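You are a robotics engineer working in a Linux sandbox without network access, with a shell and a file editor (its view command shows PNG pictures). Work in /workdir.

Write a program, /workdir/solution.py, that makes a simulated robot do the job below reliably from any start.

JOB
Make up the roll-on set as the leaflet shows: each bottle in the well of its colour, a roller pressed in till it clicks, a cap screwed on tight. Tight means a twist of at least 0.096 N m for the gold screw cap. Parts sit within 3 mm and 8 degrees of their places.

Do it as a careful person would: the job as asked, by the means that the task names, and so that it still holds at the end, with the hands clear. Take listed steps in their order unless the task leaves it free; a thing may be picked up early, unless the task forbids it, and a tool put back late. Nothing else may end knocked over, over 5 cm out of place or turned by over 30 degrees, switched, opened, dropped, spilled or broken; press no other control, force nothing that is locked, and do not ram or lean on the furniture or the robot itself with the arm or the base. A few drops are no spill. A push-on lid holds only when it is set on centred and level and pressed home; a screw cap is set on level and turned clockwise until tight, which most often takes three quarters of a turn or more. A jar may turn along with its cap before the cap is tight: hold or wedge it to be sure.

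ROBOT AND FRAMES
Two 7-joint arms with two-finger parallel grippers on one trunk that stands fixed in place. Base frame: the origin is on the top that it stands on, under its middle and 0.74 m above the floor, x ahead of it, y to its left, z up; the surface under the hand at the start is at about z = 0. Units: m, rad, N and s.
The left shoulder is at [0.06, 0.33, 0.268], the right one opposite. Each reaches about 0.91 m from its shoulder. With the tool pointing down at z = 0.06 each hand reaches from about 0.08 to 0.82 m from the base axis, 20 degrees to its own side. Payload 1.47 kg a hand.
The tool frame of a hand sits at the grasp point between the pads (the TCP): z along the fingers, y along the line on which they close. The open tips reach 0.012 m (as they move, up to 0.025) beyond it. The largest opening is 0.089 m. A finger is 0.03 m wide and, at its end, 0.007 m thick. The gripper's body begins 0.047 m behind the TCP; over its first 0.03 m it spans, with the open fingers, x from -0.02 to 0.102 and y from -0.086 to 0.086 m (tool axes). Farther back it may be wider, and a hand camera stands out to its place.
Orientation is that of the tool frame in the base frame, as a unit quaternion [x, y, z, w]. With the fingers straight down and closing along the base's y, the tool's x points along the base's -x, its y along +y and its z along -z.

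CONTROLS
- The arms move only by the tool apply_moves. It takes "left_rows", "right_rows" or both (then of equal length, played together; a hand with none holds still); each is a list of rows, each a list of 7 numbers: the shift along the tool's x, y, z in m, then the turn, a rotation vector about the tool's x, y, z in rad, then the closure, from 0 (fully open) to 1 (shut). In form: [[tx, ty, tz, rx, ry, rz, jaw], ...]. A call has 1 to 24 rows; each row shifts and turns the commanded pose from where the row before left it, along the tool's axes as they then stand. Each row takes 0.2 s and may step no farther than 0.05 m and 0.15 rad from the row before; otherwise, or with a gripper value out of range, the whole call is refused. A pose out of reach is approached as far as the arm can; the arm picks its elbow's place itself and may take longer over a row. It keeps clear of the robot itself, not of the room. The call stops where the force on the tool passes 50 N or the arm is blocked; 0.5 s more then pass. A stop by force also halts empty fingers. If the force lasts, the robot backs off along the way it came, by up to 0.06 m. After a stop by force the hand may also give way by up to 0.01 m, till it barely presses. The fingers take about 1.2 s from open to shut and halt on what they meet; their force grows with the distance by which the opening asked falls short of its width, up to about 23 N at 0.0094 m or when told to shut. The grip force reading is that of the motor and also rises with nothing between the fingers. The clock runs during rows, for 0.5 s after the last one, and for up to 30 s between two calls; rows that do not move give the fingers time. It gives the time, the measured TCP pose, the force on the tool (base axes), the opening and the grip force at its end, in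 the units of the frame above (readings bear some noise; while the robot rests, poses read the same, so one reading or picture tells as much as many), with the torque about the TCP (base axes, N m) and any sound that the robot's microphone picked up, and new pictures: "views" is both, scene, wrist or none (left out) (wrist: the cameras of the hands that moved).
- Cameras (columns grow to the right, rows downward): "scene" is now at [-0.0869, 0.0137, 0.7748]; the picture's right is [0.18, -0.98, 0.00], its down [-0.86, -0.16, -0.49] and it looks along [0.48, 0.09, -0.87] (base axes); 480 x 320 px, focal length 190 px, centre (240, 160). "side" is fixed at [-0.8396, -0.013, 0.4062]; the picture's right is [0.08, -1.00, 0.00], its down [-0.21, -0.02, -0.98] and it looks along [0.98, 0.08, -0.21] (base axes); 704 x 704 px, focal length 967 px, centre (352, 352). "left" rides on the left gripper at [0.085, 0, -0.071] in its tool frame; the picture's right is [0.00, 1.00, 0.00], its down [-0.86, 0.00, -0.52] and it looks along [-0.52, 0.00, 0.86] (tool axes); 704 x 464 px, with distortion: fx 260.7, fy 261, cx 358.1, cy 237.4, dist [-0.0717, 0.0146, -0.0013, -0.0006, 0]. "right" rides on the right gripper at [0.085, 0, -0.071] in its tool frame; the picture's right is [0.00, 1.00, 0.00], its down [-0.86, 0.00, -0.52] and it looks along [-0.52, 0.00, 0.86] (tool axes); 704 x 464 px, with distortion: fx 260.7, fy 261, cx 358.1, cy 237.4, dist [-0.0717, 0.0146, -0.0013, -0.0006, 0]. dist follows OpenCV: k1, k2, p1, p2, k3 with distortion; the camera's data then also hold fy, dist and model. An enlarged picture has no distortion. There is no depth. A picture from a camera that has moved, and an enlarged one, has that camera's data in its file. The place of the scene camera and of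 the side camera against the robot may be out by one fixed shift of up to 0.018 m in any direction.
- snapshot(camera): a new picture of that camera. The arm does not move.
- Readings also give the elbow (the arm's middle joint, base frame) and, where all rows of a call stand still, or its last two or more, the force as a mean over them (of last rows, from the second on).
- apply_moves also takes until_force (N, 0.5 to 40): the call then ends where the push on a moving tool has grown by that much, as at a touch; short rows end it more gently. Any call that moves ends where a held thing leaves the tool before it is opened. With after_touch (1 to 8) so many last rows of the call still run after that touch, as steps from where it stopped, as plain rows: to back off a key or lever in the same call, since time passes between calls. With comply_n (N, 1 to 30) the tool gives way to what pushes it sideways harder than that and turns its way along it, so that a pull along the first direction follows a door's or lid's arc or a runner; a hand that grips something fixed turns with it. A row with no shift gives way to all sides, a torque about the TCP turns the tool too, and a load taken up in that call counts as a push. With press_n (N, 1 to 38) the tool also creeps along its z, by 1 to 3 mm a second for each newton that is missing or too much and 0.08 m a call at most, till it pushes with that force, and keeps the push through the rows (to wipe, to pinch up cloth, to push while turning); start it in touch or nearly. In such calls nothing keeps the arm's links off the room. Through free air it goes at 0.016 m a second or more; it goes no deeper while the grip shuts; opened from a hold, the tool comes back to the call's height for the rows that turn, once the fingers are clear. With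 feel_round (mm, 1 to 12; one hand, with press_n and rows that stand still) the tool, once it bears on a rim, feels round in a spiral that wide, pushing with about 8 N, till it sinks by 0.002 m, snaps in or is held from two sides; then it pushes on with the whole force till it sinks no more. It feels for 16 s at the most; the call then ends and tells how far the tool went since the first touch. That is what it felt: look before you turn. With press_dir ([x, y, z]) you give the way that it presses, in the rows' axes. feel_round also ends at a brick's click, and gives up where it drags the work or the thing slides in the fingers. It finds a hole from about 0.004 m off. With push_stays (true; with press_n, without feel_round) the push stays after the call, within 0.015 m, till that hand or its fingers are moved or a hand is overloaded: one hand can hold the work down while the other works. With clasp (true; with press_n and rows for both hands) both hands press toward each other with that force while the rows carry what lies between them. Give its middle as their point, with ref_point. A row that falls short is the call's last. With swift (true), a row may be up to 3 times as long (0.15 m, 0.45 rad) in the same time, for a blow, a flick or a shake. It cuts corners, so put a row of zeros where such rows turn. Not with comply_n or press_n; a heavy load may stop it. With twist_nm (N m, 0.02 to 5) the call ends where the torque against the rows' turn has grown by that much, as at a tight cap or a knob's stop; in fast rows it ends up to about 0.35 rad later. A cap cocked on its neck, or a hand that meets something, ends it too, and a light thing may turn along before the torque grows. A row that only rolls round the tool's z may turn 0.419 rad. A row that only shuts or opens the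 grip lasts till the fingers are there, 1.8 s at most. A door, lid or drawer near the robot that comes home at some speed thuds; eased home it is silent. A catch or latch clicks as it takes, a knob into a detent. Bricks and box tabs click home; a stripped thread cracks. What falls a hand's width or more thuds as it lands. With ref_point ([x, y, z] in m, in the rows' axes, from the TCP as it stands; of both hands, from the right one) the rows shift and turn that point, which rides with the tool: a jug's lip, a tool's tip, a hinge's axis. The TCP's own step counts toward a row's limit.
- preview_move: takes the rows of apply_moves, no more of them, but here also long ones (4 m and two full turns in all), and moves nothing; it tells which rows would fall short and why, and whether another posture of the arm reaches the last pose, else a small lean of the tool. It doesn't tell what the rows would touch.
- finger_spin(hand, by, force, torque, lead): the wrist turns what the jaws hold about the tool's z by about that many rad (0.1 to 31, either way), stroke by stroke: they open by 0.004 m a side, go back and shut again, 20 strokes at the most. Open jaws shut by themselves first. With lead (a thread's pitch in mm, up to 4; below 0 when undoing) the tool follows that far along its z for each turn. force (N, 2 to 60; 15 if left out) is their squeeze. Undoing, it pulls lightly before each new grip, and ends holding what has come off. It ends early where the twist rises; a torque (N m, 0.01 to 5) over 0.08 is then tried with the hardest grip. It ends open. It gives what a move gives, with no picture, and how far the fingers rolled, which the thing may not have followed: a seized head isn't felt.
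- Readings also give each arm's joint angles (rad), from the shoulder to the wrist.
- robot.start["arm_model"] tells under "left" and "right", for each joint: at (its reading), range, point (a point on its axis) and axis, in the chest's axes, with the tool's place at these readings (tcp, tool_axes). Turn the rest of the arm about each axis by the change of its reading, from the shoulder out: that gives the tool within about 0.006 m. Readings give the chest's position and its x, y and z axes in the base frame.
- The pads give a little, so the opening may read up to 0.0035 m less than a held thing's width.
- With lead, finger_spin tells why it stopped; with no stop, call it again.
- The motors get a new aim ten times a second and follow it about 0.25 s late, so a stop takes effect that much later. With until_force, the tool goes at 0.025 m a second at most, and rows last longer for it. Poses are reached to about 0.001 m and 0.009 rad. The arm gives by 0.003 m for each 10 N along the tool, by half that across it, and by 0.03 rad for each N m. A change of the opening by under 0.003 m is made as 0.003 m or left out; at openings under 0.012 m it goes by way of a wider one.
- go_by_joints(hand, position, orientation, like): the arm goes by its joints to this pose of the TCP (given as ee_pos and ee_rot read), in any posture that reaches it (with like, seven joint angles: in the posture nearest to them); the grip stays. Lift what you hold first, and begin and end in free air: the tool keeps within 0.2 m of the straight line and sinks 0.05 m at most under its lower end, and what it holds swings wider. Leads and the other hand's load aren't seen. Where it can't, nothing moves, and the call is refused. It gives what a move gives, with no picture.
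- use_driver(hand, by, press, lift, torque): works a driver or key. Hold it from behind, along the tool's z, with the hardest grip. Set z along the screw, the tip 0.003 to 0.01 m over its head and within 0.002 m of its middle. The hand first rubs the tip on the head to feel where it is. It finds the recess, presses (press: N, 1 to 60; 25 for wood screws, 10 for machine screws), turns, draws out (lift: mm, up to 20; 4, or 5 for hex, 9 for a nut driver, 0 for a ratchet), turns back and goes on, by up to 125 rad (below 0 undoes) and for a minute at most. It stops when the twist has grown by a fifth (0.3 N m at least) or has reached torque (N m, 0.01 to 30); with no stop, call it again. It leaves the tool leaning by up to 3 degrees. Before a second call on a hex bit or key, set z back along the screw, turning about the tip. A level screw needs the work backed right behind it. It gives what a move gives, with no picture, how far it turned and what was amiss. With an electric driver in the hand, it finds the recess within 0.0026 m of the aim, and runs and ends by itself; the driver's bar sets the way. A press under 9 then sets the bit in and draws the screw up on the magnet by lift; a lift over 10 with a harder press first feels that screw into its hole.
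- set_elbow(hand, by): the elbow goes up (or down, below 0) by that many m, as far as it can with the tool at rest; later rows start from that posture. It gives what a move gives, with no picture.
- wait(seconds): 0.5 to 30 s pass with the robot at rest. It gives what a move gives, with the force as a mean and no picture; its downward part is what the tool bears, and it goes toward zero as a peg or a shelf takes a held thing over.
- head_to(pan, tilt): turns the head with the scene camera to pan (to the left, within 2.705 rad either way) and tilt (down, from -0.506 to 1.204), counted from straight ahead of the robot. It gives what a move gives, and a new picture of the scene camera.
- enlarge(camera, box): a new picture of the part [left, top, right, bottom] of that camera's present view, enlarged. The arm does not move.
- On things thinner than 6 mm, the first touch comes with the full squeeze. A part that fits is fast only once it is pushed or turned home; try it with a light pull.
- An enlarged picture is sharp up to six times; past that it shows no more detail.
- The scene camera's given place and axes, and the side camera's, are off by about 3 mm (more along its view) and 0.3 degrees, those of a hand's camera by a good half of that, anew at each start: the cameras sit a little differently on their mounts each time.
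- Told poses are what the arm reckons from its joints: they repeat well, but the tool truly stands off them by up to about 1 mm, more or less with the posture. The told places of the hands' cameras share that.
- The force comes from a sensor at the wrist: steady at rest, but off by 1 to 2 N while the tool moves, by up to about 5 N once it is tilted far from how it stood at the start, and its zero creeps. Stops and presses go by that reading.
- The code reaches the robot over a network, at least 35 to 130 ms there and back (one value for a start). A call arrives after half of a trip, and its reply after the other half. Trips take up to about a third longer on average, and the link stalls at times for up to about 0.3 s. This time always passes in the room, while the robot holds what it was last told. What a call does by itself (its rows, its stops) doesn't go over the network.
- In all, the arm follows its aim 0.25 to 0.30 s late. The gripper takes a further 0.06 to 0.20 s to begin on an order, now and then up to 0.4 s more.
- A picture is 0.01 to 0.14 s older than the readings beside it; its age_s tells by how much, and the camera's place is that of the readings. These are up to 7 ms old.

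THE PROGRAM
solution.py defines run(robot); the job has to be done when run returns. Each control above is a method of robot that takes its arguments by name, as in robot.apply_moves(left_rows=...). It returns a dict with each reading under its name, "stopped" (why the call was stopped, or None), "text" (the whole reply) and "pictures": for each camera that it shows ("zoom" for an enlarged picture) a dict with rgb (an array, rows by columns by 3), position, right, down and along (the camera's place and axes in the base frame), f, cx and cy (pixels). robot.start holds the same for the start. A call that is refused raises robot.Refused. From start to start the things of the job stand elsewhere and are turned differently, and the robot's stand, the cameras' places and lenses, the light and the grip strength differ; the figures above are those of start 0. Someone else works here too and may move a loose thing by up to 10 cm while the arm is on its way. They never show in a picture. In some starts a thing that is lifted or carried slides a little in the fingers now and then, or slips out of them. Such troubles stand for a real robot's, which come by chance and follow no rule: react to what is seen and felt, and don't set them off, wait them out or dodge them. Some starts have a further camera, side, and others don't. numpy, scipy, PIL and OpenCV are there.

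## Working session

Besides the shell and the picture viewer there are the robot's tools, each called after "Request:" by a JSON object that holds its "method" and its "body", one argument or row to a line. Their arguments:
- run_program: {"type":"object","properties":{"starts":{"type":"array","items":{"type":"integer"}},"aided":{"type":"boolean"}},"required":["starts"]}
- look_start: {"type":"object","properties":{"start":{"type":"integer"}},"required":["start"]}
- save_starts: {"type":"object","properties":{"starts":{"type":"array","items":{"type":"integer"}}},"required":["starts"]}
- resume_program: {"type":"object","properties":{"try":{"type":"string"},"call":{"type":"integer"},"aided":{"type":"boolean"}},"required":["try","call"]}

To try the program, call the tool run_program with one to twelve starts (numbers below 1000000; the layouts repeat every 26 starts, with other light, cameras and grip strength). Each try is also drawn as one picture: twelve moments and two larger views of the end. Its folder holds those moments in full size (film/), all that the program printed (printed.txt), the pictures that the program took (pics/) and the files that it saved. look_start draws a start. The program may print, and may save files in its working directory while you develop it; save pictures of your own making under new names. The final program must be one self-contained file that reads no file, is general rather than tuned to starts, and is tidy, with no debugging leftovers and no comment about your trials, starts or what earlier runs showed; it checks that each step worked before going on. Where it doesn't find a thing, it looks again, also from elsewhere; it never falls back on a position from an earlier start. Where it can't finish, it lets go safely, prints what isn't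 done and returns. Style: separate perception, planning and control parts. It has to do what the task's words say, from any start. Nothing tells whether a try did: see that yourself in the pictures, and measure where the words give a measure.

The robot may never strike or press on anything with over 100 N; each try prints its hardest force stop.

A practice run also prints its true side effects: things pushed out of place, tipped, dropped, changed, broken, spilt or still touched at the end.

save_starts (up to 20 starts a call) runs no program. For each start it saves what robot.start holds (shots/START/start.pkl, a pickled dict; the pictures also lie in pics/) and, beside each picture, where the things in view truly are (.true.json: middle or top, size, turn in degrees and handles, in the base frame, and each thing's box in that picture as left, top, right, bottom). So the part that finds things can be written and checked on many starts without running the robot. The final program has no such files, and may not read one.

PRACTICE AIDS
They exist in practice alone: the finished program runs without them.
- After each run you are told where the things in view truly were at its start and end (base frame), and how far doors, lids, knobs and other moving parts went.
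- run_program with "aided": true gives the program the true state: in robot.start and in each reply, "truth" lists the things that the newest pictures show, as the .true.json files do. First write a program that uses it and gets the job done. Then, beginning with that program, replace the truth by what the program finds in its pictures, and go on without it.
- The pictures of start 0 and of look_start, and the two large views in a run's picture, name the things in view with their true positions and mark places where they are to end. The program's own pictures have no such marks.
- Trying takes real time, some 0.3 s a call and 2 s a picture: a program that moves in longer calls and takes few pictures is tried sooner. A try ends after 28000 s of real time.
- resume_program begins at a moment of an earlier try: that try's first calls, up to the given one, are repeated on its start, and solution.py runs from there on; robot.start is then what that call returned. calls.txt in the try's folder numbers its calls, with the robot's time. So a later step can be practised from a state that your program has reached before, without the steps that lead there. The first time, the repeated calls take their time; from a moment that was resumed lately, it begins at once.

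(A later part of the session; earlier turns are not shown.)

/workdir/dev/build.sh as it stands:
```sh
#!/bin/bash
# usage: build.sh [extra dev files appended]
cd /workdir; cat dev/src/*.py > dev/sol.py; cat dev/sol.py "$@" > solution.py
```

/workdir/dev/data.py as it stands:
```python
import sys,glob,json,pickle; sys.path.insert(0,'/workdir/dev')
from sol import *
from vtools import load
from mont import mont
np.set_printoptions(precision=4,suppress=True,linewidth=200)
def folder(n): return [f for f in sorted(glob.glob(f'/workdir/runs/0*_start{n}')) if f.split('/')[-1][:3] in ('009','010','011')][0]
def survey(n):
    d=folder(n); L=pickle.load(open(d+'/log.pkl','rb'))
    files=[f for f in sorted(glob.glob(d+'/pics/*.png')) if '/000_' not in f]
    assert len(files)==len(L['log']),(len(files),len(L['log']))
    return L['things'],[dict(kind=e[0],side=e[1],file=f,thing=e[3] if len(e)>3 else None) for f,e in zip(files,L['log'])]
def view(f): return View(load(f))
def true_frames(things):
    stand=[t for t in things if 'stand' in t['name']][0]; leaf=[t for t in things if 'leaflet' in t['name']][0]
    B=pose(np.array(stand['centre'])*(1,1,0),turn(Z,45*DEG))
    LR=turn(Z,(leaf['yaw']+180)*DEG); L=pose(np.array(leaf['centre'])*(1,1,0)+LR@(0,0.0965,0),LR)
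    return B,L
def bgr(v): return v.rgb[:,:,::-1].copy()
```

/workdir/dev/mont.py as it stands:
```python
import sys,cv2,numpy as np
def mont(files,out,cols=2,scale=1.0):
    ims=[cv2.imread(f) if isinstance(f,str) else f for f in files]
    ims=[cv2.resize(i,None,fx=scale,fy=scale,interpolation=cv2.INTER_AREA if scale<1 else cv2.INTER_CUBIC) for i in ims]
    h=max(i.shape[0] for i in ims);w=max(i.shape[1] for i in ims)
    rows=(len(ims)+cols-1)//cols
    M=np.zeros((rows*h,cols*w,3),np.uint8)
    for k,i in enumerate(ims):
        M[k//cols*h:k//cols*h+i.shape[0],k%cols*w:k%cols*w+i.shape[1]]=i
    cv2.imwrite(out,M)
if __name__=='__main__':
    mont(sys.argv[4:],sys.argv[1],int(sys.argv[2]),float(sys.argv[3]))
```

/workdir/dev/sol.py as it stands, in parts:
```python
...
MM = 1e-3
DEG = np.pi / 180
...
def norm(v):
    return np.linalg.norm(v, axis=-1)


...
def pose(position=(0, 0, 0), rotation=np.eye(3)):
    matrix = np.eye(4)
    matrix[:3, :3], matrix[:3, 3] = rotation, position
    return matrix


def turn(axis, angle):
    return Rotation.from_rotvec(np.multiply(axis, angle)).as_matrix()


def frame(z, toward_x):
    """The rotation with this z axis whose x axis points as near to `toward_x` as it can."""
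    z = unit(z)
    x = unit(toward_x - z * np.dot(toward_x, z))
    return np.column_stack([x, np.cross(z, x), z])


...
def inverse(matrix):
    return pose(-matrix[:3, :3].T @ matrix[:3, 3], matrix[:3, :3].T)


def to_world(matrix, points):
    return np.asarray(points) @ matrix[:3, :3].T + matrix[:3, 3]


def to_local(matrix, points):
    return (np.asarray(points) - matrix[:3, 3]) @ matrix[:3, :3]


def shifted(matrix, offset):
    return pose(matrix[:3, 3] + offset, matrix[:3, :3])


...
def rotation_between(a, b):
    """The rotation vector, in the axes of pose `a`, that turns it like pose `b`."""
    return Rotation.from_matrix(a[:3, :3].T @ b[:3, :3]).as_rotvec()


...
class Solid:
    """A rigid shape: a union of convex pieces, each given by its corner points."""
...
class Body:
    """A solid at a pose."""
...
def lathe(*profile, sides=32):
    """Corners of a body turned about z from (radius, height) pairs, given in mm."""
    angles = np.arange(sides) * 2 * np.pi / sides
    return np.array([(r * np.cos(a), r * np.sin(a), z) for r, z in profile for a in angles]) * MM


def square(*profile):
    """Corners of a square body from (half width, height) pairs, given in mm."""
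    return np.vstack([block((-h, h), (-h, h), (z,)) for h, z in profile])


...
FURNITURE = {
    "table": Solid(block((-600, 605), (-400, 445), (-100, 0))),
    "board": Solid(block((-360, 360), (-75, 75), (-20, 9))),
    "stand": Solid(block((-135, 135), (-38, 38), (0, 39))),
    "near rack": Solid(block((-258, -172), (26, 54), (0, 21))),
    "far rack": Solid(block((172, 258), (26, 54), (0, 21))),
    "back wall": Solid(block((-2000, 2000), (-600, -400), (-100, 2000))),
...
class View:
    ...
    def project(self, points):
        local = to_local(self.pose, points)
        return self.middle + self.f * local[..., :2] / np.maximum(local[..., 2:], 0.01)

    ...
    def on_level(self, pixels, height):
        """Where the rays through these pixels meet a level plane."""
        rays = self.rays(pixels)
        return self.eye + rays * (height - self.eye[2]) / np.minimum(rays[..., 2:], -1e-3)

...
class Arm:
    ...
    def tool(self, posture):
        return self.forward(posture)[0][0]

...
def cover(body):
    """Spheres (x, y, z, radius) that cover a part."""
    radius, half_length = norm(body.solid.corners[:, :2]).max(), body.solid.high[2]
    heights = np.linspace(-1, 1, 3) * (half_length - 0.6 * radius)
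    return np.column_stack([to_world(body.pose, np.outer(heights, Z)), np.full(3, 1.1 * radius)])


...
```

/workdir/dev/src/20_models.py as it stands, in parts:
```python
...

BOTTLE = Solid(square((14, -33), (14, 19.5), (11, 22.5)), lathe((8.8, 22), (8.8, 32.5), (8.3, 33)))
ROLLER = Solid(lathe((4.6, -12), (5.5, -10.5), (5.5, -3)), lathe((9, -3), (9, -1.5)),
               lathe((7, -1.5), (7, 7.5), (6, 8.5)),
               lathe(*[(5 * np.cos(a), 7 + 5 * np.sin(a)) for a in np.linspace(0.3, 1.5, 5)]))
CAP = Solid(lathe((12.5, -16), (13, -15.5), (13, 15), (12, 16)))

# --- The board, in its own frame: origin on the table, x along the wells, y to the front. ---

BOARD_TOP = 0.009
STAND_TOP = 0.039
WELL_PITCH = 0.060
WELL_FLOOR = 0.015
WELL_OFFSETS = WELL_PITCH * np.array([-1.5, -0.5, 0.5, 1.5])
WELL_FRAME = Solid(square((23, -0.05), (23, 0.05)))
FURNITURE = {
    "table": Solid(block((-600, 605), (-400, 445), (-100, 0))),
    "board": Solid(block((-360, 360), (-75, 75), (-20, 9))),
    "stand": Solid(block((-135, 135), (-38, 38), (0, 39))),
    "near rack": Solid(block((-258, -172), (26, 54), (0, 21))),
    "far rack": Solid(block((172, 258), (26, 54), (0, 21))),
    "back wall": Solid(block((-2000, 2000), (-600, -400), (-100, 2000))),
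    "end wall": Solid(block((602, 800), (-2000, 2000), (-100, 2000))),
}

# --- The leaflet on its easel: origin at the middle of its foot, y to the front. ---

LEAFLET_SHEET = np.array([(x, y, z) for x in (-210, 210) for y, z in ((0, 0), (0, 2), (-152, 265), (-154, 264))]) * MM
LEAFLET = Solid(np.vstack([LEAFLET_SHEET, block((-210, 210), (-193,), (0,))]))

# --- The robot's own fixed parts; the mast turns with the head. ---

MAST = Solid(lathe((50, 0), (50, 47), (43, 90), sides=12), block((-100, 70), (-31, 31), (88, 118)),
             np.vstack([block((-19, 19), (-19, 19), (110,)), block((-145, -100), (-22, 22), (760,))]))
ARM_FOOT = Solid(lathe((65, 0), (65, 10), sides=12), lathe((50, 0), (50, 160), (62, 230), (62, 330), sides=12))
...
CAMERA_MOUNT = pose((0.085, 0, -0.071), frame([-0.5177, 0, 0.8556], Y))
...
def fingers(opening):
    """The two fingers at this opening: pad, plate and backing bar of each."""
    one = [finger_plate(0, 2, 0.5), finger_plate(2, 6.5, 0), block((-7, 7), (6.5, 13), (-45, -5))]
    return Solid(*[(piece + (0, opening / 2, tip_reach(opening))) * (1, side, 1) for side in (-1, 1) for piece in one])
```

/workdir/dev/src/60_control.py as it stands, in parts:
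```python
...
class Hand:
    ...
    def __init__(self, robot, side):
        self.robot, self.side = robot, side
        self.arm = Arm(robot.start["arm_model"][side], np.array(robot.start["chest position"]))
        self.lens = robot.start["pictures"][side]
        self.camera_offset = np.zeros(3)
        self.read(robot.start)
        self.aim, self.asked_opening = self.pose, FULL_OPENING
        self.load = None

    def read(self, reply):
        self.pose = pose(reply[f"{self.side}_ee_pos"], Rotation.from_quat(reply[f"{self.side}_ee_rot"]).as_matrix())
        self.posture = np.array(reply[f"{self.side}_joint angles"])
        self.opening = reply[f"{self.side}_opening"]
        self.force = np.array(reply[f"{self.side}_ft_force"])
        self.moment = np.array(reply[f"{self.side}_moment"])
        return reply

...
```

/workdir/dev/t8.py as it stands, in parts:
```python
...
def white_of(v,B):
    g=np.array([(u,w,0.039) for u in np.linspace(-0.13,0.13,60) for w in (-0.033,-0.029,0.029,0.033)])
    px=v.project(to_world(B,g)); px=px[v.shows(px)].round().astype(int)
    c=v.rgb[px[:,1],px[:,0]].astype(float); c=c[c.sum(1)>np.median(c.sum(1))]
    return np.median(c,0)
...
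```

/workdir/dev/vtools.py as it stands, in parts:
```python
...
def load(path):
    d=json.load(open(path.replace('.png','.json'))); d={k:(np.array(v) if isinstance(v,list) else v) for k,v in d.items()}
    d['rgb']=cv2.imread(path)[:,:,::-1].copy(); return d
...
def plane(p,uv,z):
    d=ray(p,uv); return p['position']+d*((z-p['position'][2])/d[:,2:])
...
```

View /workdir/dev/m1.png

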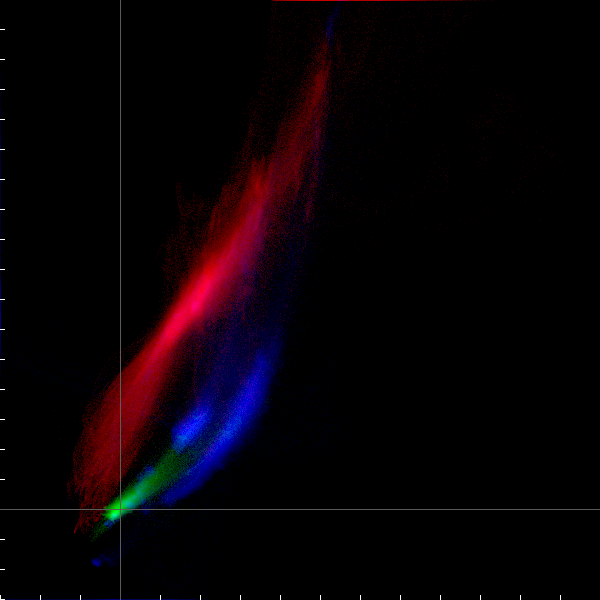

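View /workdir/dev/m2.png

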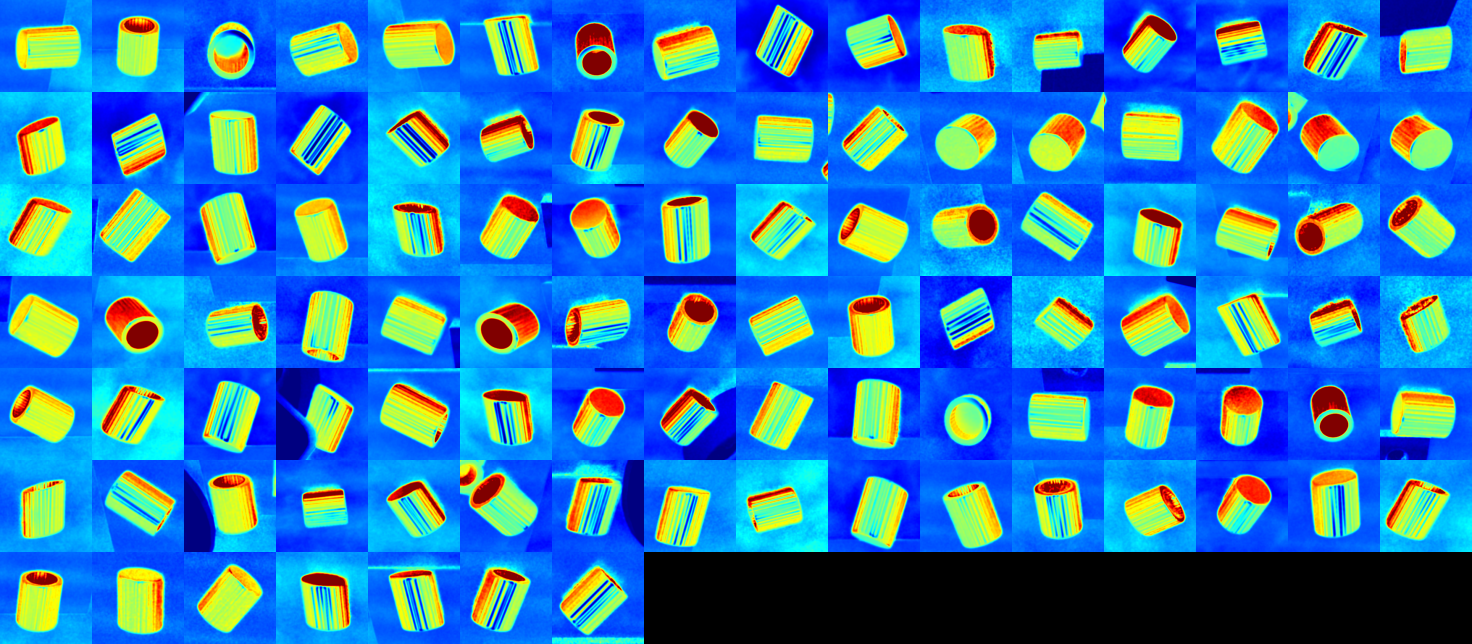

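```bash
cd /workdir/dev; cat > t9.py <<'EOF'
from data import *
from t8 import white_of
H=np.zeros((600,800,3)); H2=np.zeros((600,400,3)); rol=[]
for n in range(26):
    T,S=survey(n); B,L=true_frames(T); W={}
    for e in S:
        if e['kind']=='wide': W[e['side']]=white_of(view(e['file']),B)
        if e['kind']=='zoom':
            v=view(e['file']); im=cv2.GaussianBlur(v.rgb.astype(np.float32),(0,0),1.5)/W[e['side']]+0.012
            a=np.log(im[...,0]/im[...,1]); b=np.log(im[...,1]/im[...,2]); g=np.log(im[...,1])
            p=v.project(np.array(e['thing']['centre'])); yy,xx=np.mgrid[:461,:704]; r=np.hypot(xx-p[0],yy-p[1])*to_local(v.pose,e['thing']['centre'])[2]/v.f
            def add(m,ch):
                i=np.clip((a[m]+1.6)*200,0,799).astype(int); j=np.clip((b[m]+1.6)*200,0,599).astype(int); np.add.at(H[...,ch],(599-j,i),1)
            def add2(m,ch):
                i=np.clip((a[m]+0.3)*500,0,399).astype(int); j=np.clip((g[m]+2.5)*200,0,599).astype(int); np.add.at(H2[...,ch],(599-j,i),1)
            nm=e['thing']['name']
            if 'bottle' in nm: add(r<0.014,2)
            if 'cap' in nm: add(r<0.011,1)
            if 'insert' in nm:
                add((r>0.016)&(r<0.022),0); add2((r>0.016)&(r<0.022),0); add2(r<0.0055,1)
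                if n%2: 
                    rol.append(bgr(v)[150:310,272:432])
for X_ in (H,H2): X_[:]=np.log1p(X_); X_[:]=X_/np.maximum(X_.max((0,1)),1)*255
H=H.astype(np.uint8); H2=H2.astype(np.uint8)
for k in range(0,800,40): cv2.line(H,(k,595),(k,599),(255,255,255)); cv2.line(H,(0,599-k),(4,599-k),(255,255,255))
cv2.line(H,(320,0),(320,599),(90,90,90)); cv2.line(H,(0,279),(799,279),(90,90,90))
for k in range(0,800,50): cv2.line(H2,(k,595),(k,599),(255,255,255)); cv2.line(H2,(0,599-2*k),(4,599-2*k),(255,255,255))
cv2.line(H2,(150,0),(150,599),(90,90,90)); cv2.line(H2,(0,99),(799,99),(90,90,90))
cv2.imwrite('m1.png',np.hstack([H,H2])); mont(rol[:96],'m2.png',16,0.6)
EOF
python3 t9.py
```

```text
(no output)
```

View /workdir/dev/m1.png

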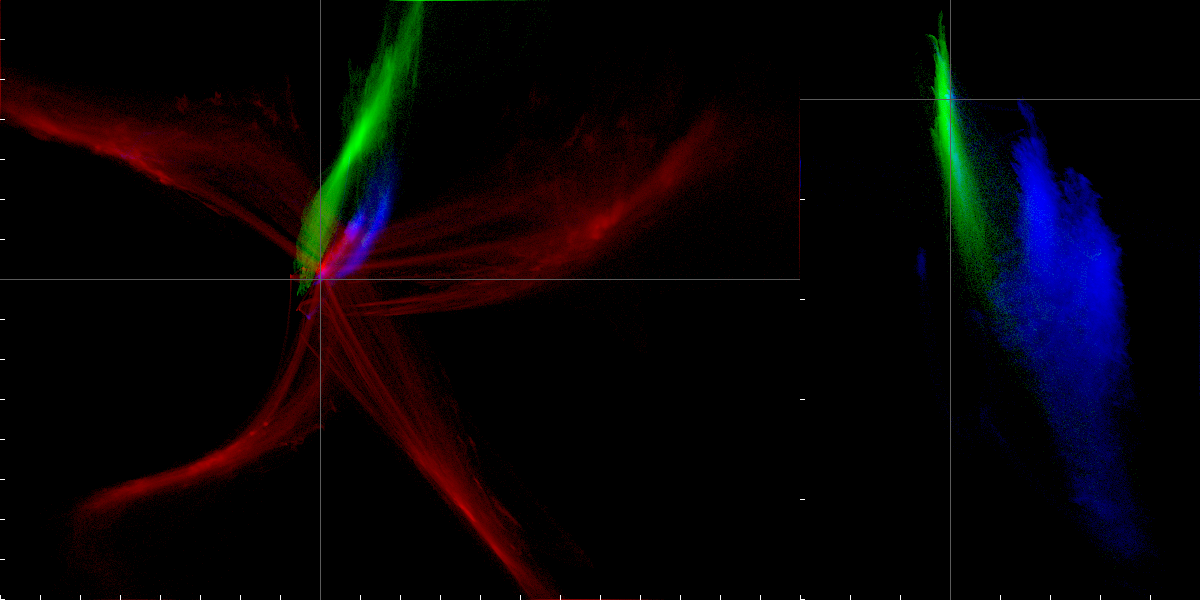

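View /workdir/dev/m2.png

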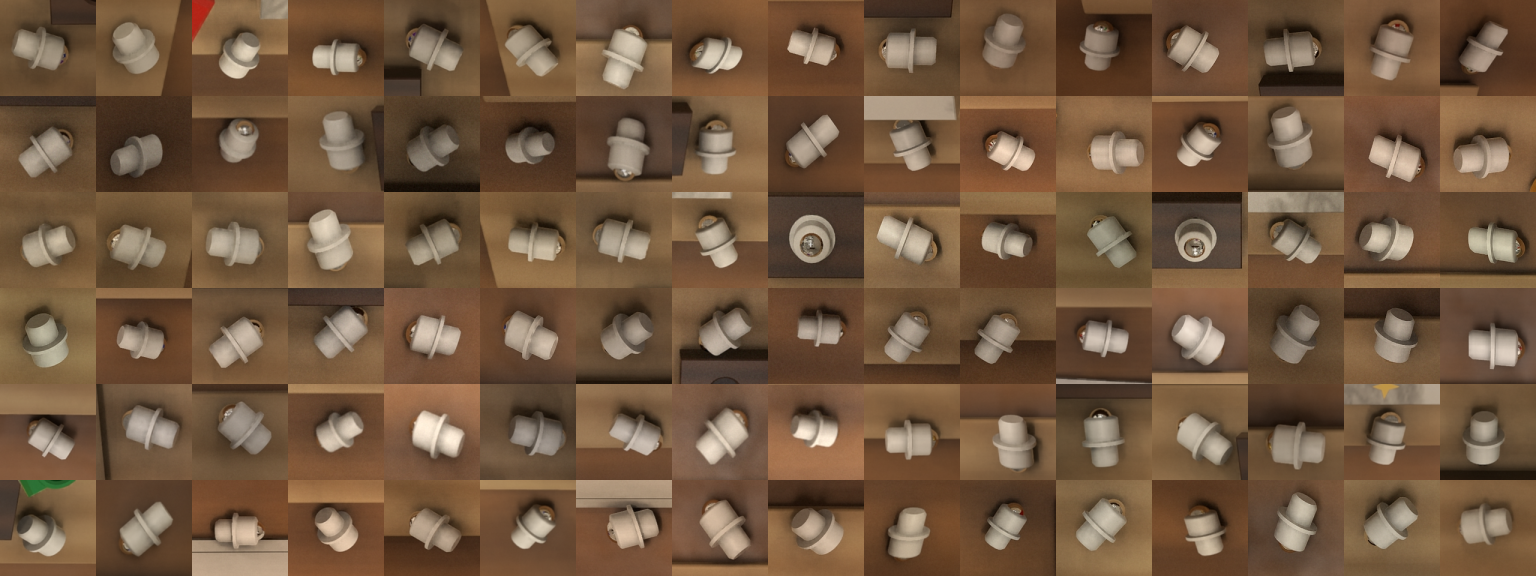

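```bash
cd /workdir/dev; python3 - <<'EOF'
p='src/20_models.py'; s=open(p).read()
a=s.index('BOTTLE = '); b=s.index('# --- The board')
s=s[:a]+'''BOTTLE = Solid(square((14, -33), (14, 19.5), (11, 22.5)), lathe((8.8, 22), (8.8, 32.5), (8.3, 33)))
ROLLER_SHELL = Solid(lathe((4.6, -12), (5.5, -10.5), (5.5, -3)), lathe((9, -3), (9, -1.5)),
                     lathe((7, -1.5), (7, 7.5), (6, 8.5)))
ROLLER = Solid(*ROLLER_SHELL.pieces, lathe(*[(5 * np.cos(a), 7 + 5 * np.sin(a)) for a in np.linspace(0.3, 1.5, 5)]))
CAP = Solid(lathe((12.5, -16), (13, -15.5), (13, 15), (12, 16)))


@dataclass(frozen=True, eq=False)
class Kind:
    """A kind of part. `shell` is what shows its colour; `rests` are the tilts at which it can lie or stand."""
    name: str
    solid: Solid
    shell: Solid
    rests: tuple
    round: bool


BOTTLES = Kind("bottle", BOTTLE, BOTTLE, (0, 90 * DEG), round=False)
ROLLERS = Kind("roller", ROLLER, ROLLER_SHELL, (0, 100.5 * DEG, 180 * DEG), round=True)
CAPS = Kind("cap", CAP, CAP, (0, 90 * DEG, 180 * DEG), round=True)
OIL_COLOURS = ("red", "green", "blue", "purple")
KIND_OF_COLOUR = {**dict.fromkeys(OIL_COLOURS, BOTTLES), "pale": ROLLERS, "gold": CAPS}


class Part(Body):
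    """A loose part; its colour tells its kind."""

    def __init__(self, colour, at):
        self.colour, self.kind = colour, KIND_OF_COLOUR[colour]
        super().__init__(f"{colour} {self.kind.name}", self.kind.solid, at)


'''+s[b:]
open(p,'w').write(s)
EOF
cat > src/30_view.py <<'EOF'
# ======================================================================================
# PERCEPTION
# ======================================================================================

# A pixel has a colour where all of its margins are positive. After white balance,
# warm is log(red / green), yellow is log(green / blue) and light is log(green).
COLOUR_MARGINS = {
    "red": lambda warm, yellow, light: (warm - 0.58, 0.55 * warm - yellow + 0.05, yellow + 0.25),
    "green": lambda warm, yellow, light: (-warm - 0.22, yellow - 0.05),
    "blue": lambda warm, yellow, light: (-yellow - 0.3, -warm + 0.02, light + 2.8),
    "purple": lambda warm, yellow, light: (-yellow - 0.25, warm - 0.1),
    "gold": lambda warm, yellow, light: (yellow - 1.3 * warm - 0.2, warm + 0.12, light + 2.6),
    "pale": lambda warm, yellow, light: (0.105 - warm, warm + 0.12, 0.19 - np.abs(yellow), light + 1.2 - 2 * warm),
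    "black": lambda warm, yellow, light: (-1.35 - light - 4 * np.abs(warm), 0.3 - np.abs(yellow)),
}


@dataclass
class Camera:
    """What is known of a hand's camera: the colour of white in it, and how far it sits off its told place."""
    white: np.ndarray = field(default_factory=lambda: np.array([189.0, 170.0, 148.0]))
    offset: np.ndarray = field(default_factory=lambda: np.zeros(3))


class View:
    """A picture without lens distortion, with the place it was taken from."""

    def __init__(self, picture, camera):
        self.f, self.middle = picture["f"], np.array([picture["cx"], picture["cy"]]) - 0.5
        self.rgb = np.ascontiguousarray(picture["rgb"])
        if picture.get("dist") is not None:
            told, plain = (np.array([[self.f, 0, self.middle[0]], [0, fy, self.middle[1]], [0, 0, 1]])
                           for fy in (picture["fy"], self.f))
            self.rgb = cv2.undistort(self.rgb, told, np.array(picture["dist"], float), None, plain)
        axes = Rotation.from_matrix(np.column_stack([picture["right"], picture["down"], picture["along"]]))
        self.tool = pose(picture["position"], axes.as_matrix()) @ inverse(CAMERA_MOUNT)
        self.pose = self.tool @ shifted(CAMERA_MOUNT, camera.offset)
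        self.white, self.size, self.masks = camera.white, np.array(self.rgb.shape[1::-1]), {}

    @property
    def eye(self):
        return self.pose[:3, 3]

    def project(self, points):
        local = to_local(self.pose, points)
        return self.middle + self.f * local[..., :2] / np.maximum(local[..., 2:], 0.01)

    def pixel_size(self, point):
        return max(to_local(self.pose, point)[2], 0.01) / self.f

    def on_level(self, pixels, height):
        """Where the rays through these pixels meet a level plane."""
        rays = (np.asarray(pixels, float) - self.middle) / self.f @ self.pose[:3, :2].T + self.pose[:3, 2]
        return self.eye + rays * (height - self.eye[2]) / np.minimum(rays[..., 2:], -1e-3)

    def shows(self, pixels, border=0):
        return ((pixels >= border) & (pixels <= self.size - 1 - border)).all(-1)

    def logs(self):
        """The logarithms of the smoothed, white-balanced picture."""
        smooth = cv2.GaussianBlur(self.rgb.astype(np.float32), (0, 0), 1.0 if self.f > 400 else 0.6)
        return np.log(smooth / self.white.astype(np.float32) + 0.012)

    def mask(self, colour):
        """The patches of a colour, with their holes filled."""
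        if colour not in self.masks:
            red, green, blue = cv2.split(self.logs())
            mask = (np.min(COLOUR_MARGINS[colour](red - green, green - blue, green), axis=0) > 0).astype(np.uint8)
            if self.f > 400:
                mask = cv2.morphologyEx(cv2.medianBlur(mask, 3), cv2.MORPH_CLOSE, np.ones((3, 3)))
            patches = cv2.findContours(mask, cv2.RETR_EXTERNAL, cv2.CHAIN_APPROX_SIMPLE)[0]
            filled = [patch for patch in patches if colour != "pale" or cv2.contourArea(patch) < 0.1 * mask.size]
            self.masks[colour] = cv2.drawContours(mask, filled, -1, 255, cv2.FILLED) | mask * 255
        return self.masks[colour]

    def covered(self, bodies, margin=0):
        """The pixels that these bodies cover, widened by a margin in pixels."""
        mask = np.zeros(self.rgb.shape[:2], np.uint8)
        for body in bodies:
            for piece in body.solid.pieces:
                points = to_world(body.pose, piece)
                if to_local(self.pose, points)[:, 2].max() > 0.01:
                    cv2.fillConvexPoly(mask, cv2.convexHull(self.project(points).round().astype(np.int32)), 1)
        return cv2.dilate(mask, np.ones((2 * margin + 1,) * 2)) > 0


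def sample(image, pixels):
    return cv2.remap(image, pixels.astype(np.float32), None, cv2.INTER_LINEAR, borderMode=cv2.BORDER_REPLICATE)


def outline(view, solid, at, count=70):
    """Points on a solid's outline in a view, with their pixels and outward normals."""
    polygons = []
    for piece in solid.pieces:
        points = to_world(at, piece)
        pixels = view.project(points)
        ring = cv2.convexHull(pixels.astype(np.float32), returnPoints=False)[:, 0]
        ring = np.append(ring, ring[0])
        edges = np.diff(pixels[ring], axis=0)
        lengths = np.maximum(norm(edges), 1e-9)
        polygons.append((points[ring], pixels[ring[:-1]], edges[:, ::-1] * (1, -1) / lengths[:, None], lengths))
    spacing = max(polygon[3].sum() for polygon in polygons) / count
    found = []
    for i, (corners, _, normals, lengths) in enumerate(polygons):
        ends = np.cumsum(lengths)
        along = np.arange(spacing / 2, ends[-1], spacing)
        edge = np.searchsorted(ends, along)
        points = corners[edge + 1] + ((ends[edge] - along) / lengths[edge])[:, None] * (corners[edge] - corners[edge + 1])
        pixels, outside = view.project(points), np.ones(len(points), bool)
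        for _, starts, others, _ in polygons[:i] + polygons[i + 1:]:
            outside &= (pixels @ others.T - (starts * others).sum(1)).max(1) > 0.1 * spacing
        found.append((points[outside], pixels[outside], normals[edge[outside]]))
    return [np.vstack(column) for column in zip(*found)]


def nearest_edges(mask, pixels, normals, reach):
    """Along each normal, how far out the mask ends, and how cleanly; `reach` is in pixels."""
    steps, width = 10, 3
    spacing = max(reach / steps, 0.5)
    offsets = (np.arange(-steps - width, steps + width) + 0.5) * spacing
    profiles = sample(mask, pixels[:, None] + offsets[:, None] * normals[:, None]) / 255
    sums = np.hstack([np.zeros((len(pixels), 1)), np.cumsum(profiles, axis=1)])
    inside, outside = sums[:, width:-width] - sums[:, :-2 * width], sums[:, 2 * width:] - sums[:, width:-width]
    places = np.arange(-steps, steps + 1)
    best = np.argmax((inside - outside) * np.exp(-0.5 * (places / steps) ** 2), axis=1)
    inside, outside = (side[np.arange(len(pixels)), best] for side in (inside, outside))
    return (places[best] + inside + outside - width) * spacing, np.maximum(inside - outside, 0) / width


@dataclass
class Fit:
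    """A fitted pose, and in each view the share of its outline that lies on edges of the mask."""
    pose: np.ndarray
    shares: list

    @property
    def share(self):
        return float(np.mean(self.shares))


def fit(sightings, guess, spread, reaches, axes=np.eye(3)):
    """Move a pose until outlines match the masks.

    Each sighting is (view, colour, solid). `spread` is how far the pose may be from the guess, as
    three shifts and three turns along `axes`; `reaches` is how far each round looks for edges.
    Each view may be off sideways as a whole, the more the farther away it is.
    """
    at, slips = guess, np.zeros((len(sightings), 2))
    slack = [0.15 * MM + 0.003 * abs(norm(view.eye - guess[:3, 3]) - 0.12) for view, _, _ in sightings]
    stiffness = np.r_[spread, np.repeat(slack, 2)] ** -2.0
    for reach in reaches:
        strain = np.r_[(at[:3, 3] - guess[:3, 3]) @ axes, guess[:3, :3] @ rotation_between(guess, at) @ axes, slips.ravel()]
        matrix, pull, shares = np.diag(stiffness), -stiffness * strain, []
        for i, (view, colour, solid) in enumerate(sightings):
            size = view.pixel_size(at[:3, 3])
            points, pixels, normals = outline(view, solid, at)
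            pixels = pixels + slips[i] / size
            misses, clarity = nearest_edges(view.mask(colour), pixels, normals, reach / size)
            misses = misses * size
            tolerance = max(0.35 * reach, 0.8 * size)
            weights = view.shows(pixels, 2) * clarity ** 2 / (1 + (misses / tolerance) ** 2) ** 2
            shares.append(weights.mean())
            across = np.column_stack([normals, -(normals * (pixels - view.middle)).sum(1) / view.f]) @ view.pose[:3, :3].T
            slopes = np.zeros((len(points), len(stiffness)))
            slopes[:, :6] = np.hstack([across @ axes, np.cross(points - at[:3, 3], across) @ axes])
            slopes[:, 6 + 2 * i:8 + 2 * i] = normals
            weights = weights * 12 / len(points) / (0.1 * reach + 0.3 * size) ** 2
            matrix += slopes.T * weights @ slopes
            pull += slopes.T * weights @ misses
        step = np.linalg.solve(matrix, pull)
        at = pose(at[:3, 3] + axes @ step[:3], turn(axes @ step[3:6], 1) @ at[:3, :3])
        slips += step[6:].reshape(-1, 2)
    return Fit(at, shares)


def spread(shift, turning):
    """How far a pose may move: three shifts in mm and three turns in degrees."""
    return np.r_[np.broadcast_to(shift, 3) * MM, np.broadcast_to(turning, 3) * DEG]


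ROUGH = np.array([12, 10, 7, 5, 3]) * MM
FINE = np.array([5, 3, 2, 1.5, 1.2, 1.2]) * MM


def patches(view, colour, hidden=None):
    """The middle pixel and the area in pixels of each patch of a colour."""
    mask = view.mask(colour) if hidden is None else view.mask(colour) * ~hidden
    _, _, stats, middles = cv2.connectedComponentsWithStats(mask)
    return list(zip(middles[1:], stats[1:, cv2.CC_STAT_AREA]))


def facing_area(view, point, pixels):
    """The area, square to the line of sight at a point, that so many pixels cover."""
    local = to_local(view.pose, point)
    return pixels * (local[2] / view.f) ** 2 * local[2] / norm(local)


EOF
cat > src/32_find.py <<'EOF'
def well_frame(offset):
    return Solid(WELL_FRAME.corners + (offset, 0, 0))


def find_stand(view):
    """The board's pose and each colour's offset along it, from the row of four coloured well frames."""
    spots = []
    for colour in OIL_COLOURS:
        found = [(view.on_level(middle, STAND_TOP), area) for middle, area in patches(view, colour) if area > 20]
        sized = [(facing_area(view, point, area), point) for point, area in found]
        sized = sorted((pair for pair in sized if 0.0006 < pair[0] < 0.003), key=lambda pair: -pair[0])
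        spots.append([point for _, point in sized[:5]])
    best, least = None, 0.006
    for row in itertools.product(*spots):
        row = np.array(row)
        middle = row.mean(0)
        along = np.linalg.svd(row - middle)[2][0]
        along = along if np.cross(Z, along) @ middle < 0 else -along
        offsets = WELL_OFFSETS[np.argsort(np.argsort(row @ along))]
        miss = norm(middle + np.outer(offsets, along) - row).max()
        if miss < least:
            best, least = (pose(middle * (1, 1, 0), frame(Z, along)), dict(zip(OIL_COLOURS, offsets))), miss
    return best


def refine_stand(views, board, wells):
    sightings = [(view, colour, well_frame(offset)) for view in views for colour, offset in wells.items()]
    found = fit(sightings, shifted(board, STAND_TOP * Z), spread((30, 30, 0.01), (0.01, 0.01, 10)), np.r_[ROUGH, FINE[:2]])
    return shifted(found.pose, -STAND_TOP * Z)


def white_of(view, board):
    """The colour of the stand's white marble in a view."""
    rim = [(u, v, STAND_TOP) for u in np.linspace(-0.13, 0.13, 60) for v in (-0.033, -0.029, 0.029, 0.033)]
    pixels = view.project(to_world(board, rim))
    colours = sample(view.rgb, pixels[view.shows(pixels)][None])[0].astype(float)
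    return np.median(colours[colours.sum(1) >= np.median(colours.sum(1))], axis=0)


def find_leaflet(views, board):
    """The leaflet, from where its pale sheet ends against the wood behind the board."""
    foot = np.array([(x, 0, 0) for x in np.linspace(-0.2, 0.2, 21)])
    sides = np.array([(x, -0.57 * z, z) for x in (-0.21, 0.21) for z in np.linspace(0.01, 0.08, 6)])
    inward = np.vstack([np.tile((0, -0.004, 0.007), (len(foot), 1)), -0.008 * np.sign(sides[:, :1]) * X])
    edge = np.vstack([foot, sides])
    grid = np.array(list(itertools.product(np.arange(-0.2, 0.2, 0.008), np.arange(-0.3, -0.07, 0.006), [0])))
    best, most = None, 0
    for yaw in np.arange(-20, 21, 2) * DEG:
        scores = np.zeros(len(grid))
        for view, side in itertools.product(views, (1, -1)):
            pixels = view.project(to_world(board, grid[:, None] + (edge + side * inward) @ turn(Z, yaw).T))
            scores += side * (sample(view.mask("pale"), pixels) * view.shows(pixels)).mean(1)
        if scores.max() > most:
            best, most = board @ pose(grid[scores.argmax()], turn(Z, yaw)), scores.max()
    if best is None:
        return None
    sheet = Solid(LEAFLET_SHEET)
    found = fit([(view, "pale", sheet) for view in views], best, spread((30, 30, 0.01), (0.01, 0.01, 10)), np.r_[ROUGH, FINE[:2]])
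    return Body("leaflet", LEAFLET, found.pose) if max(found.shares) > 0.15 else None


def camera_offset(view, opening):
    """How far the camera sits from its told place, judged by where it shows the fingertips."""
    found = fit([(view, "black", fingers(opening))], view.tool, spread(10, 0.01), np.r_[ROUGH[2:], FINE], view.tool[:3, :3])
    return -to_local(view.tool, found.pose[:3, 3]), found.share


EOF
sed -i 's/self.camera_offset = np.zeros(3)/self.camera = Camera()/; s/self.camera_offset/self.camera/' src/60_control.py
bash build.sh
python3 - <<'EOF'
p='data.py'; s=open(p).read()
s=s.replace("def view(f): return View(load(f))","def view(f,cam=None): return View(load(f),cam or Camera())")
s+='''
def overlay(v,items,im=None,col=(0,255,0),s=1):
    im=cv2.resize(bgr(v),None,fx=s,fy=s,interpolation=cv2.INTER_CUBIC) if im is None else im
    for solid,at in items:
        p,px,n=outline(v,solid,at,140)
        for q in px[v.shows(px)]: cv2.circle(im,tuple(((q+0.5)*s*16-8).astype(int)),10,col,-1,cv2.LINE_AA,4)
    return im
'''
open(p,'w').write(s)
EOF
cat > t10.py <<'EOF'
from data import *
import time
ims=[]
for n in range(26):
    T,S=survey(n); B,L=true_frames(T)
    t=time.time()
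    st=[find_stand(view(f'{folder(n)}/pics/000_{s}.png')) for s in ('left','right')]
    ok=''.join('-' if x is None else '+' for x in st)
    board,wells=[x for x in st if x][0]
    e0=to_local(B,board[:3,3])[:2]*1e3
    wide=[e for e in S if e['kind']=='wide']
    cams={e['side']:Camera(white_of(view(e['file']),board)) for e in wide[:2]}
    out=''
    for e in S:
        if e['kind']=='fingers':
            v=view(e['file'],cams[e['side']]); off,sh=camera_offset(v,e['thing']); out+=' %s %.2f'%((off*1e3).round(1),sh)
            if n<4: ims+= [overlay(v,[(fingers(e['thing']),v.tool@pose(-off))]),cv2.cvtColor(v.mask('black'),cv2.COLOR_GRAY2BGR)]
    V=[view(e['file'],cams[e['side']]) for e in wide]
    board=refine_stand(V,board,wells); lf=find_leaflet(V,board)
    print(n,ok,e0.round(1),(to_local(B,board[:3,3])[:2]*1e3).round(1),(rotation_between(B,board)[2]/DEG).round(1),'leaf',lf and (to_local(L,lf.centre)[:2]*1e3).round(1),lf and (rotation_between(L,lf.pose)[2]/DEG).round(1),out,round(time.time()-t,1))
print(wells)
mont(ims[:8],'m1.png',2,1)
EOF
python3 t10.py
```

```text
0 +- [1.1 1.2] [ 2.3 -1.1] 0.3 leaf None None  [-1.1 -0.7  1.4] 0.23 [-0.4  0.6  3.7] 0.17 2.4Traceback (most recent call last):
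  File "/workdir/dev/t10.py", line 9, in <module>
    board,wells=[x for x in st if x][0]
                ~~~~~~~~~~~~~~~~~~~~^^^
IndexError: list index out of range
```

View /workdir/dev/m1.png

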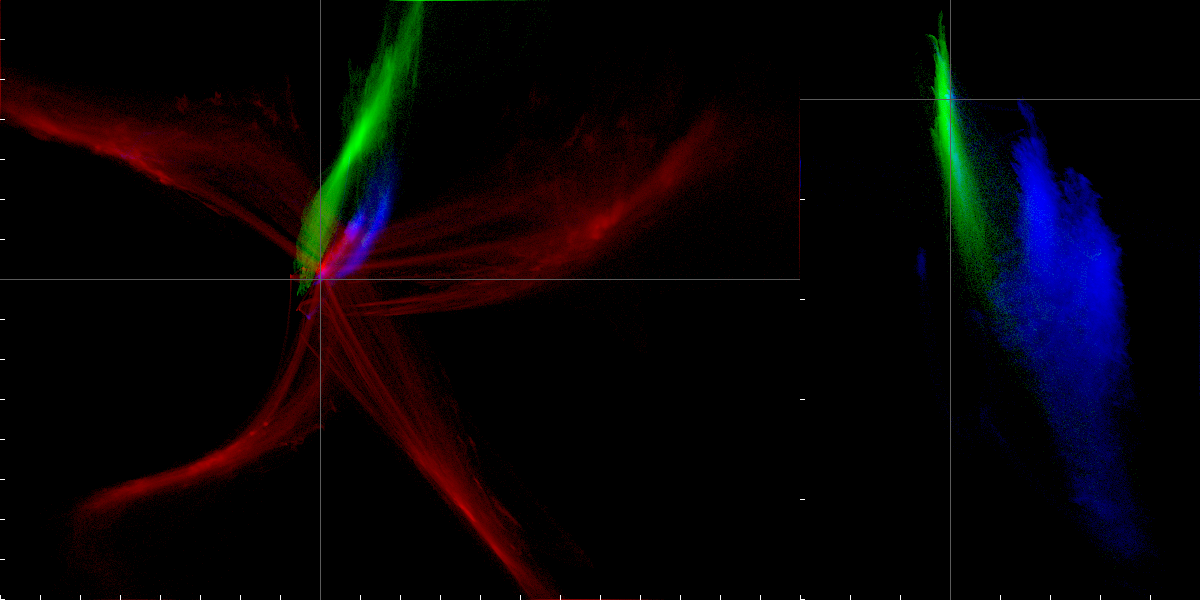

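```bash
cd /workdir/dev; cat >> data.py <<'EOF'
PAINT={'red':(0,0,255),'green':(0,255,0),'blue':(255,0,0),'purple':(255,0,255),'gold':(0,255,255),'pale':(255,255,255),'black':(90,90,0)}
def painted(v):
    im=bgr(v)//3
    for c in ('pale','black','gold','red','green','blue','purple'): im[v.mask(c)>0]=PAINT[c]
    return im
EOF
cat > t11.py <<'EOF'
from data import *
ims=[]
for f in (f'{folder(1)}/pics/000_left.png',f'{folder(1)}/pics/000_right.png',survey(0)[1][0]['file'],survey(0)[1][-1]['file']):
    v=view(f); ims+=[bgr(v),painted(v)]
mont(ims,'m1.png',2,0.9)
EOF
python3 t11.py
```

```text
(no output)
```

View /workdir/dev/m1.png

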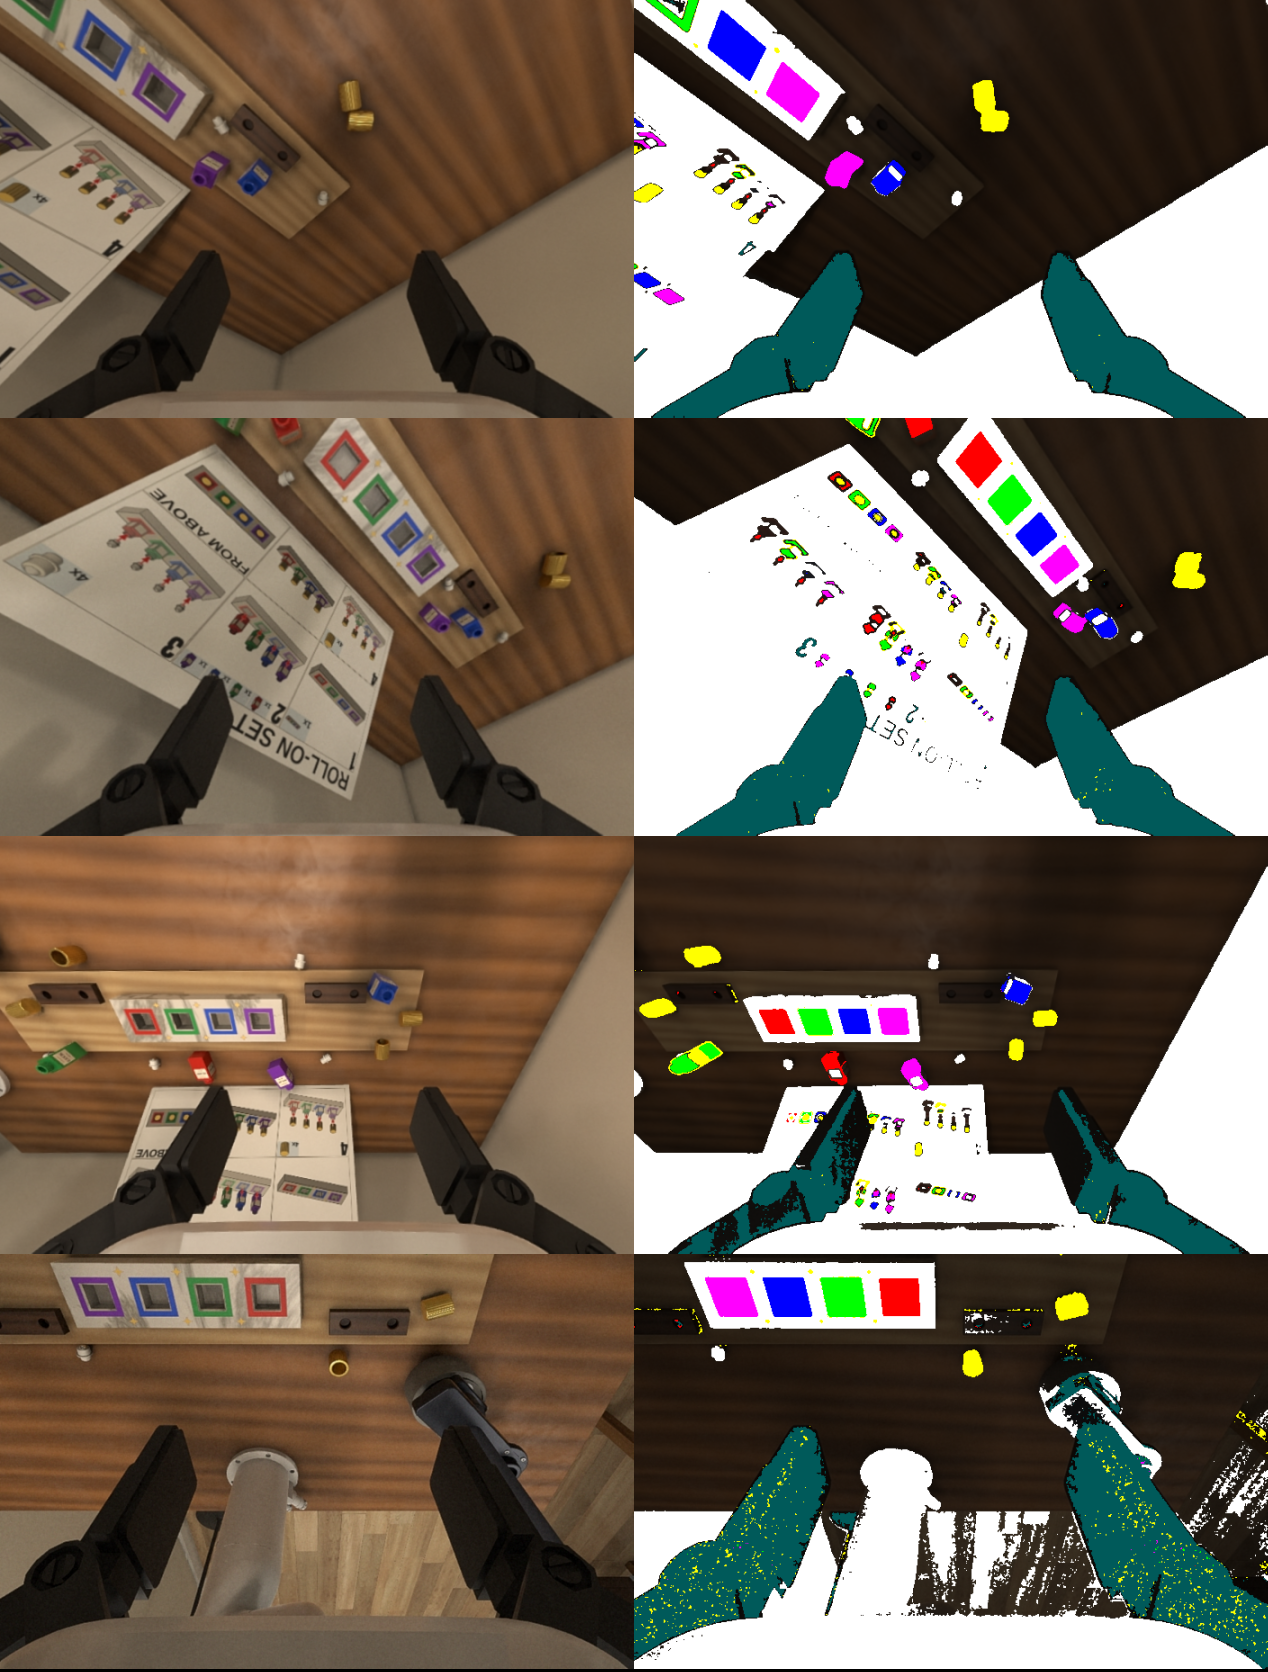

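```bash
cd /workdir/dev; python3 - <<'EOF'
p='src/30_view.py'; s=open(p).read()
a=s.index('# A pixel has a colour'); b=s.index('@dataclass\nclass Camera')
s=s[:a]+'''# A pixel has a colour where all of its margins are positive. After white balance, warm is
# log(red / green), yellow is log(green / blue), and light is log(green / the picture's usual green).
COLOUR_MARGINS = {
    "red": lambda warm, yellow, light: (warm - 0.58, 0.55 * warm - yellow + 0.05, yellow + 0.25, light + warm + 0.6),
    "green": lambda warm, yellow, light: (-warm - 0.22, yellow - 0.05, light + 1.4),
    "blue": lambda warm, yellow, light: (-yellow - 0.3, -warm + 0.02, light - yellow + 0.9),
    "purple": lambda warm, yellow, light: (-yellow - 0.25, warm - 0.1, light - yellow + 0.9),
    "gold": lambda warm, yellow, light: (yellow - 1.3 * warm - 0.2, warm + 0.12, light + 0.2 + yellow),
    "pale": lambda warm, yellow, light: (0.105 - warm, warm + 0.12, 0.19 - np.abs(yellow), light + 0.2),
    "black": lambda warm, yellow, light: (-0.35 - light - 1.5 * warm,),
}


'''+s[b:]
s=s.replace('''            mask = (np.min(COLOUR_MARGINS[colour](red - green, green - blue, green), axis=0) > 0).astype(np.uint8)
''','''            wood = (red - green)[::4, ::4] > 0.12
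            usual = np.median(green[::4, ::4][wood]) if wood.mean() > 0.05 else -0.8
            margins = COLOUR_MARGINS[colour](red - green, green - blue, green - usual)
            mask = (np.min(margins, axis=0) > 0).astype(np.uint8)
''')
open(p,'w').write(s)
EOF
bash build.sh; cat > t12.py <<'EOF'
from data import *
v=view(f'{folder(1)}/pics/000_right.png')
for c in OIL_COLOURS:
    print(c,[(v.on_level(m,STAND_TOP).round(4),round(facing_area(v,v.on_level(m,STAND_TOP),a),5)) for m,a in patches(v,c) if a>200])
print(find_stand(v))
T,S=survey(0); B,L=true_frames(T); ims=[]
for e in S:
    if e['kind']=='wide':
        v=view(e['file']); ims.append(overlay(v,[(Solid(LEAFLET_SHEET),L)]+[(well_frame(o),shifted(B,STAND_TOP*Z)) for o in WELL_OFFSETS]+[(FURNITURE[k],B) for k in ('near rack','far rack')]))
mont(ims,'m1.png',2,1)
EOF
python3 t12.py
```

```text
red [(array([ 0.2375, -0.01  ,  0.039 ]), np.float64(0.00045)), (array([0.2719, 0.0659, 0.039 ]), np.float64(0.00191))]
green [(array([ 0.236 , -0.0787,  0.039 ]), np.float64(0.00019)), (array([0.3174, 0.1119, 0.039 ]), np.float64(0.00208))]
blue [(array([0.3629, 0.1576, 0.039 ]), np.float64(0.00203)), (array([0.5284, 0.3196, 0.039 ]), np.float64(0.00086))]
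purple [(array([0.4082, 0.2035, 0.039 ]), np.float64(0.00194)), (array([0.5164, 0.2557, 0.039 ]), np.float64(0.00095))]
None
```

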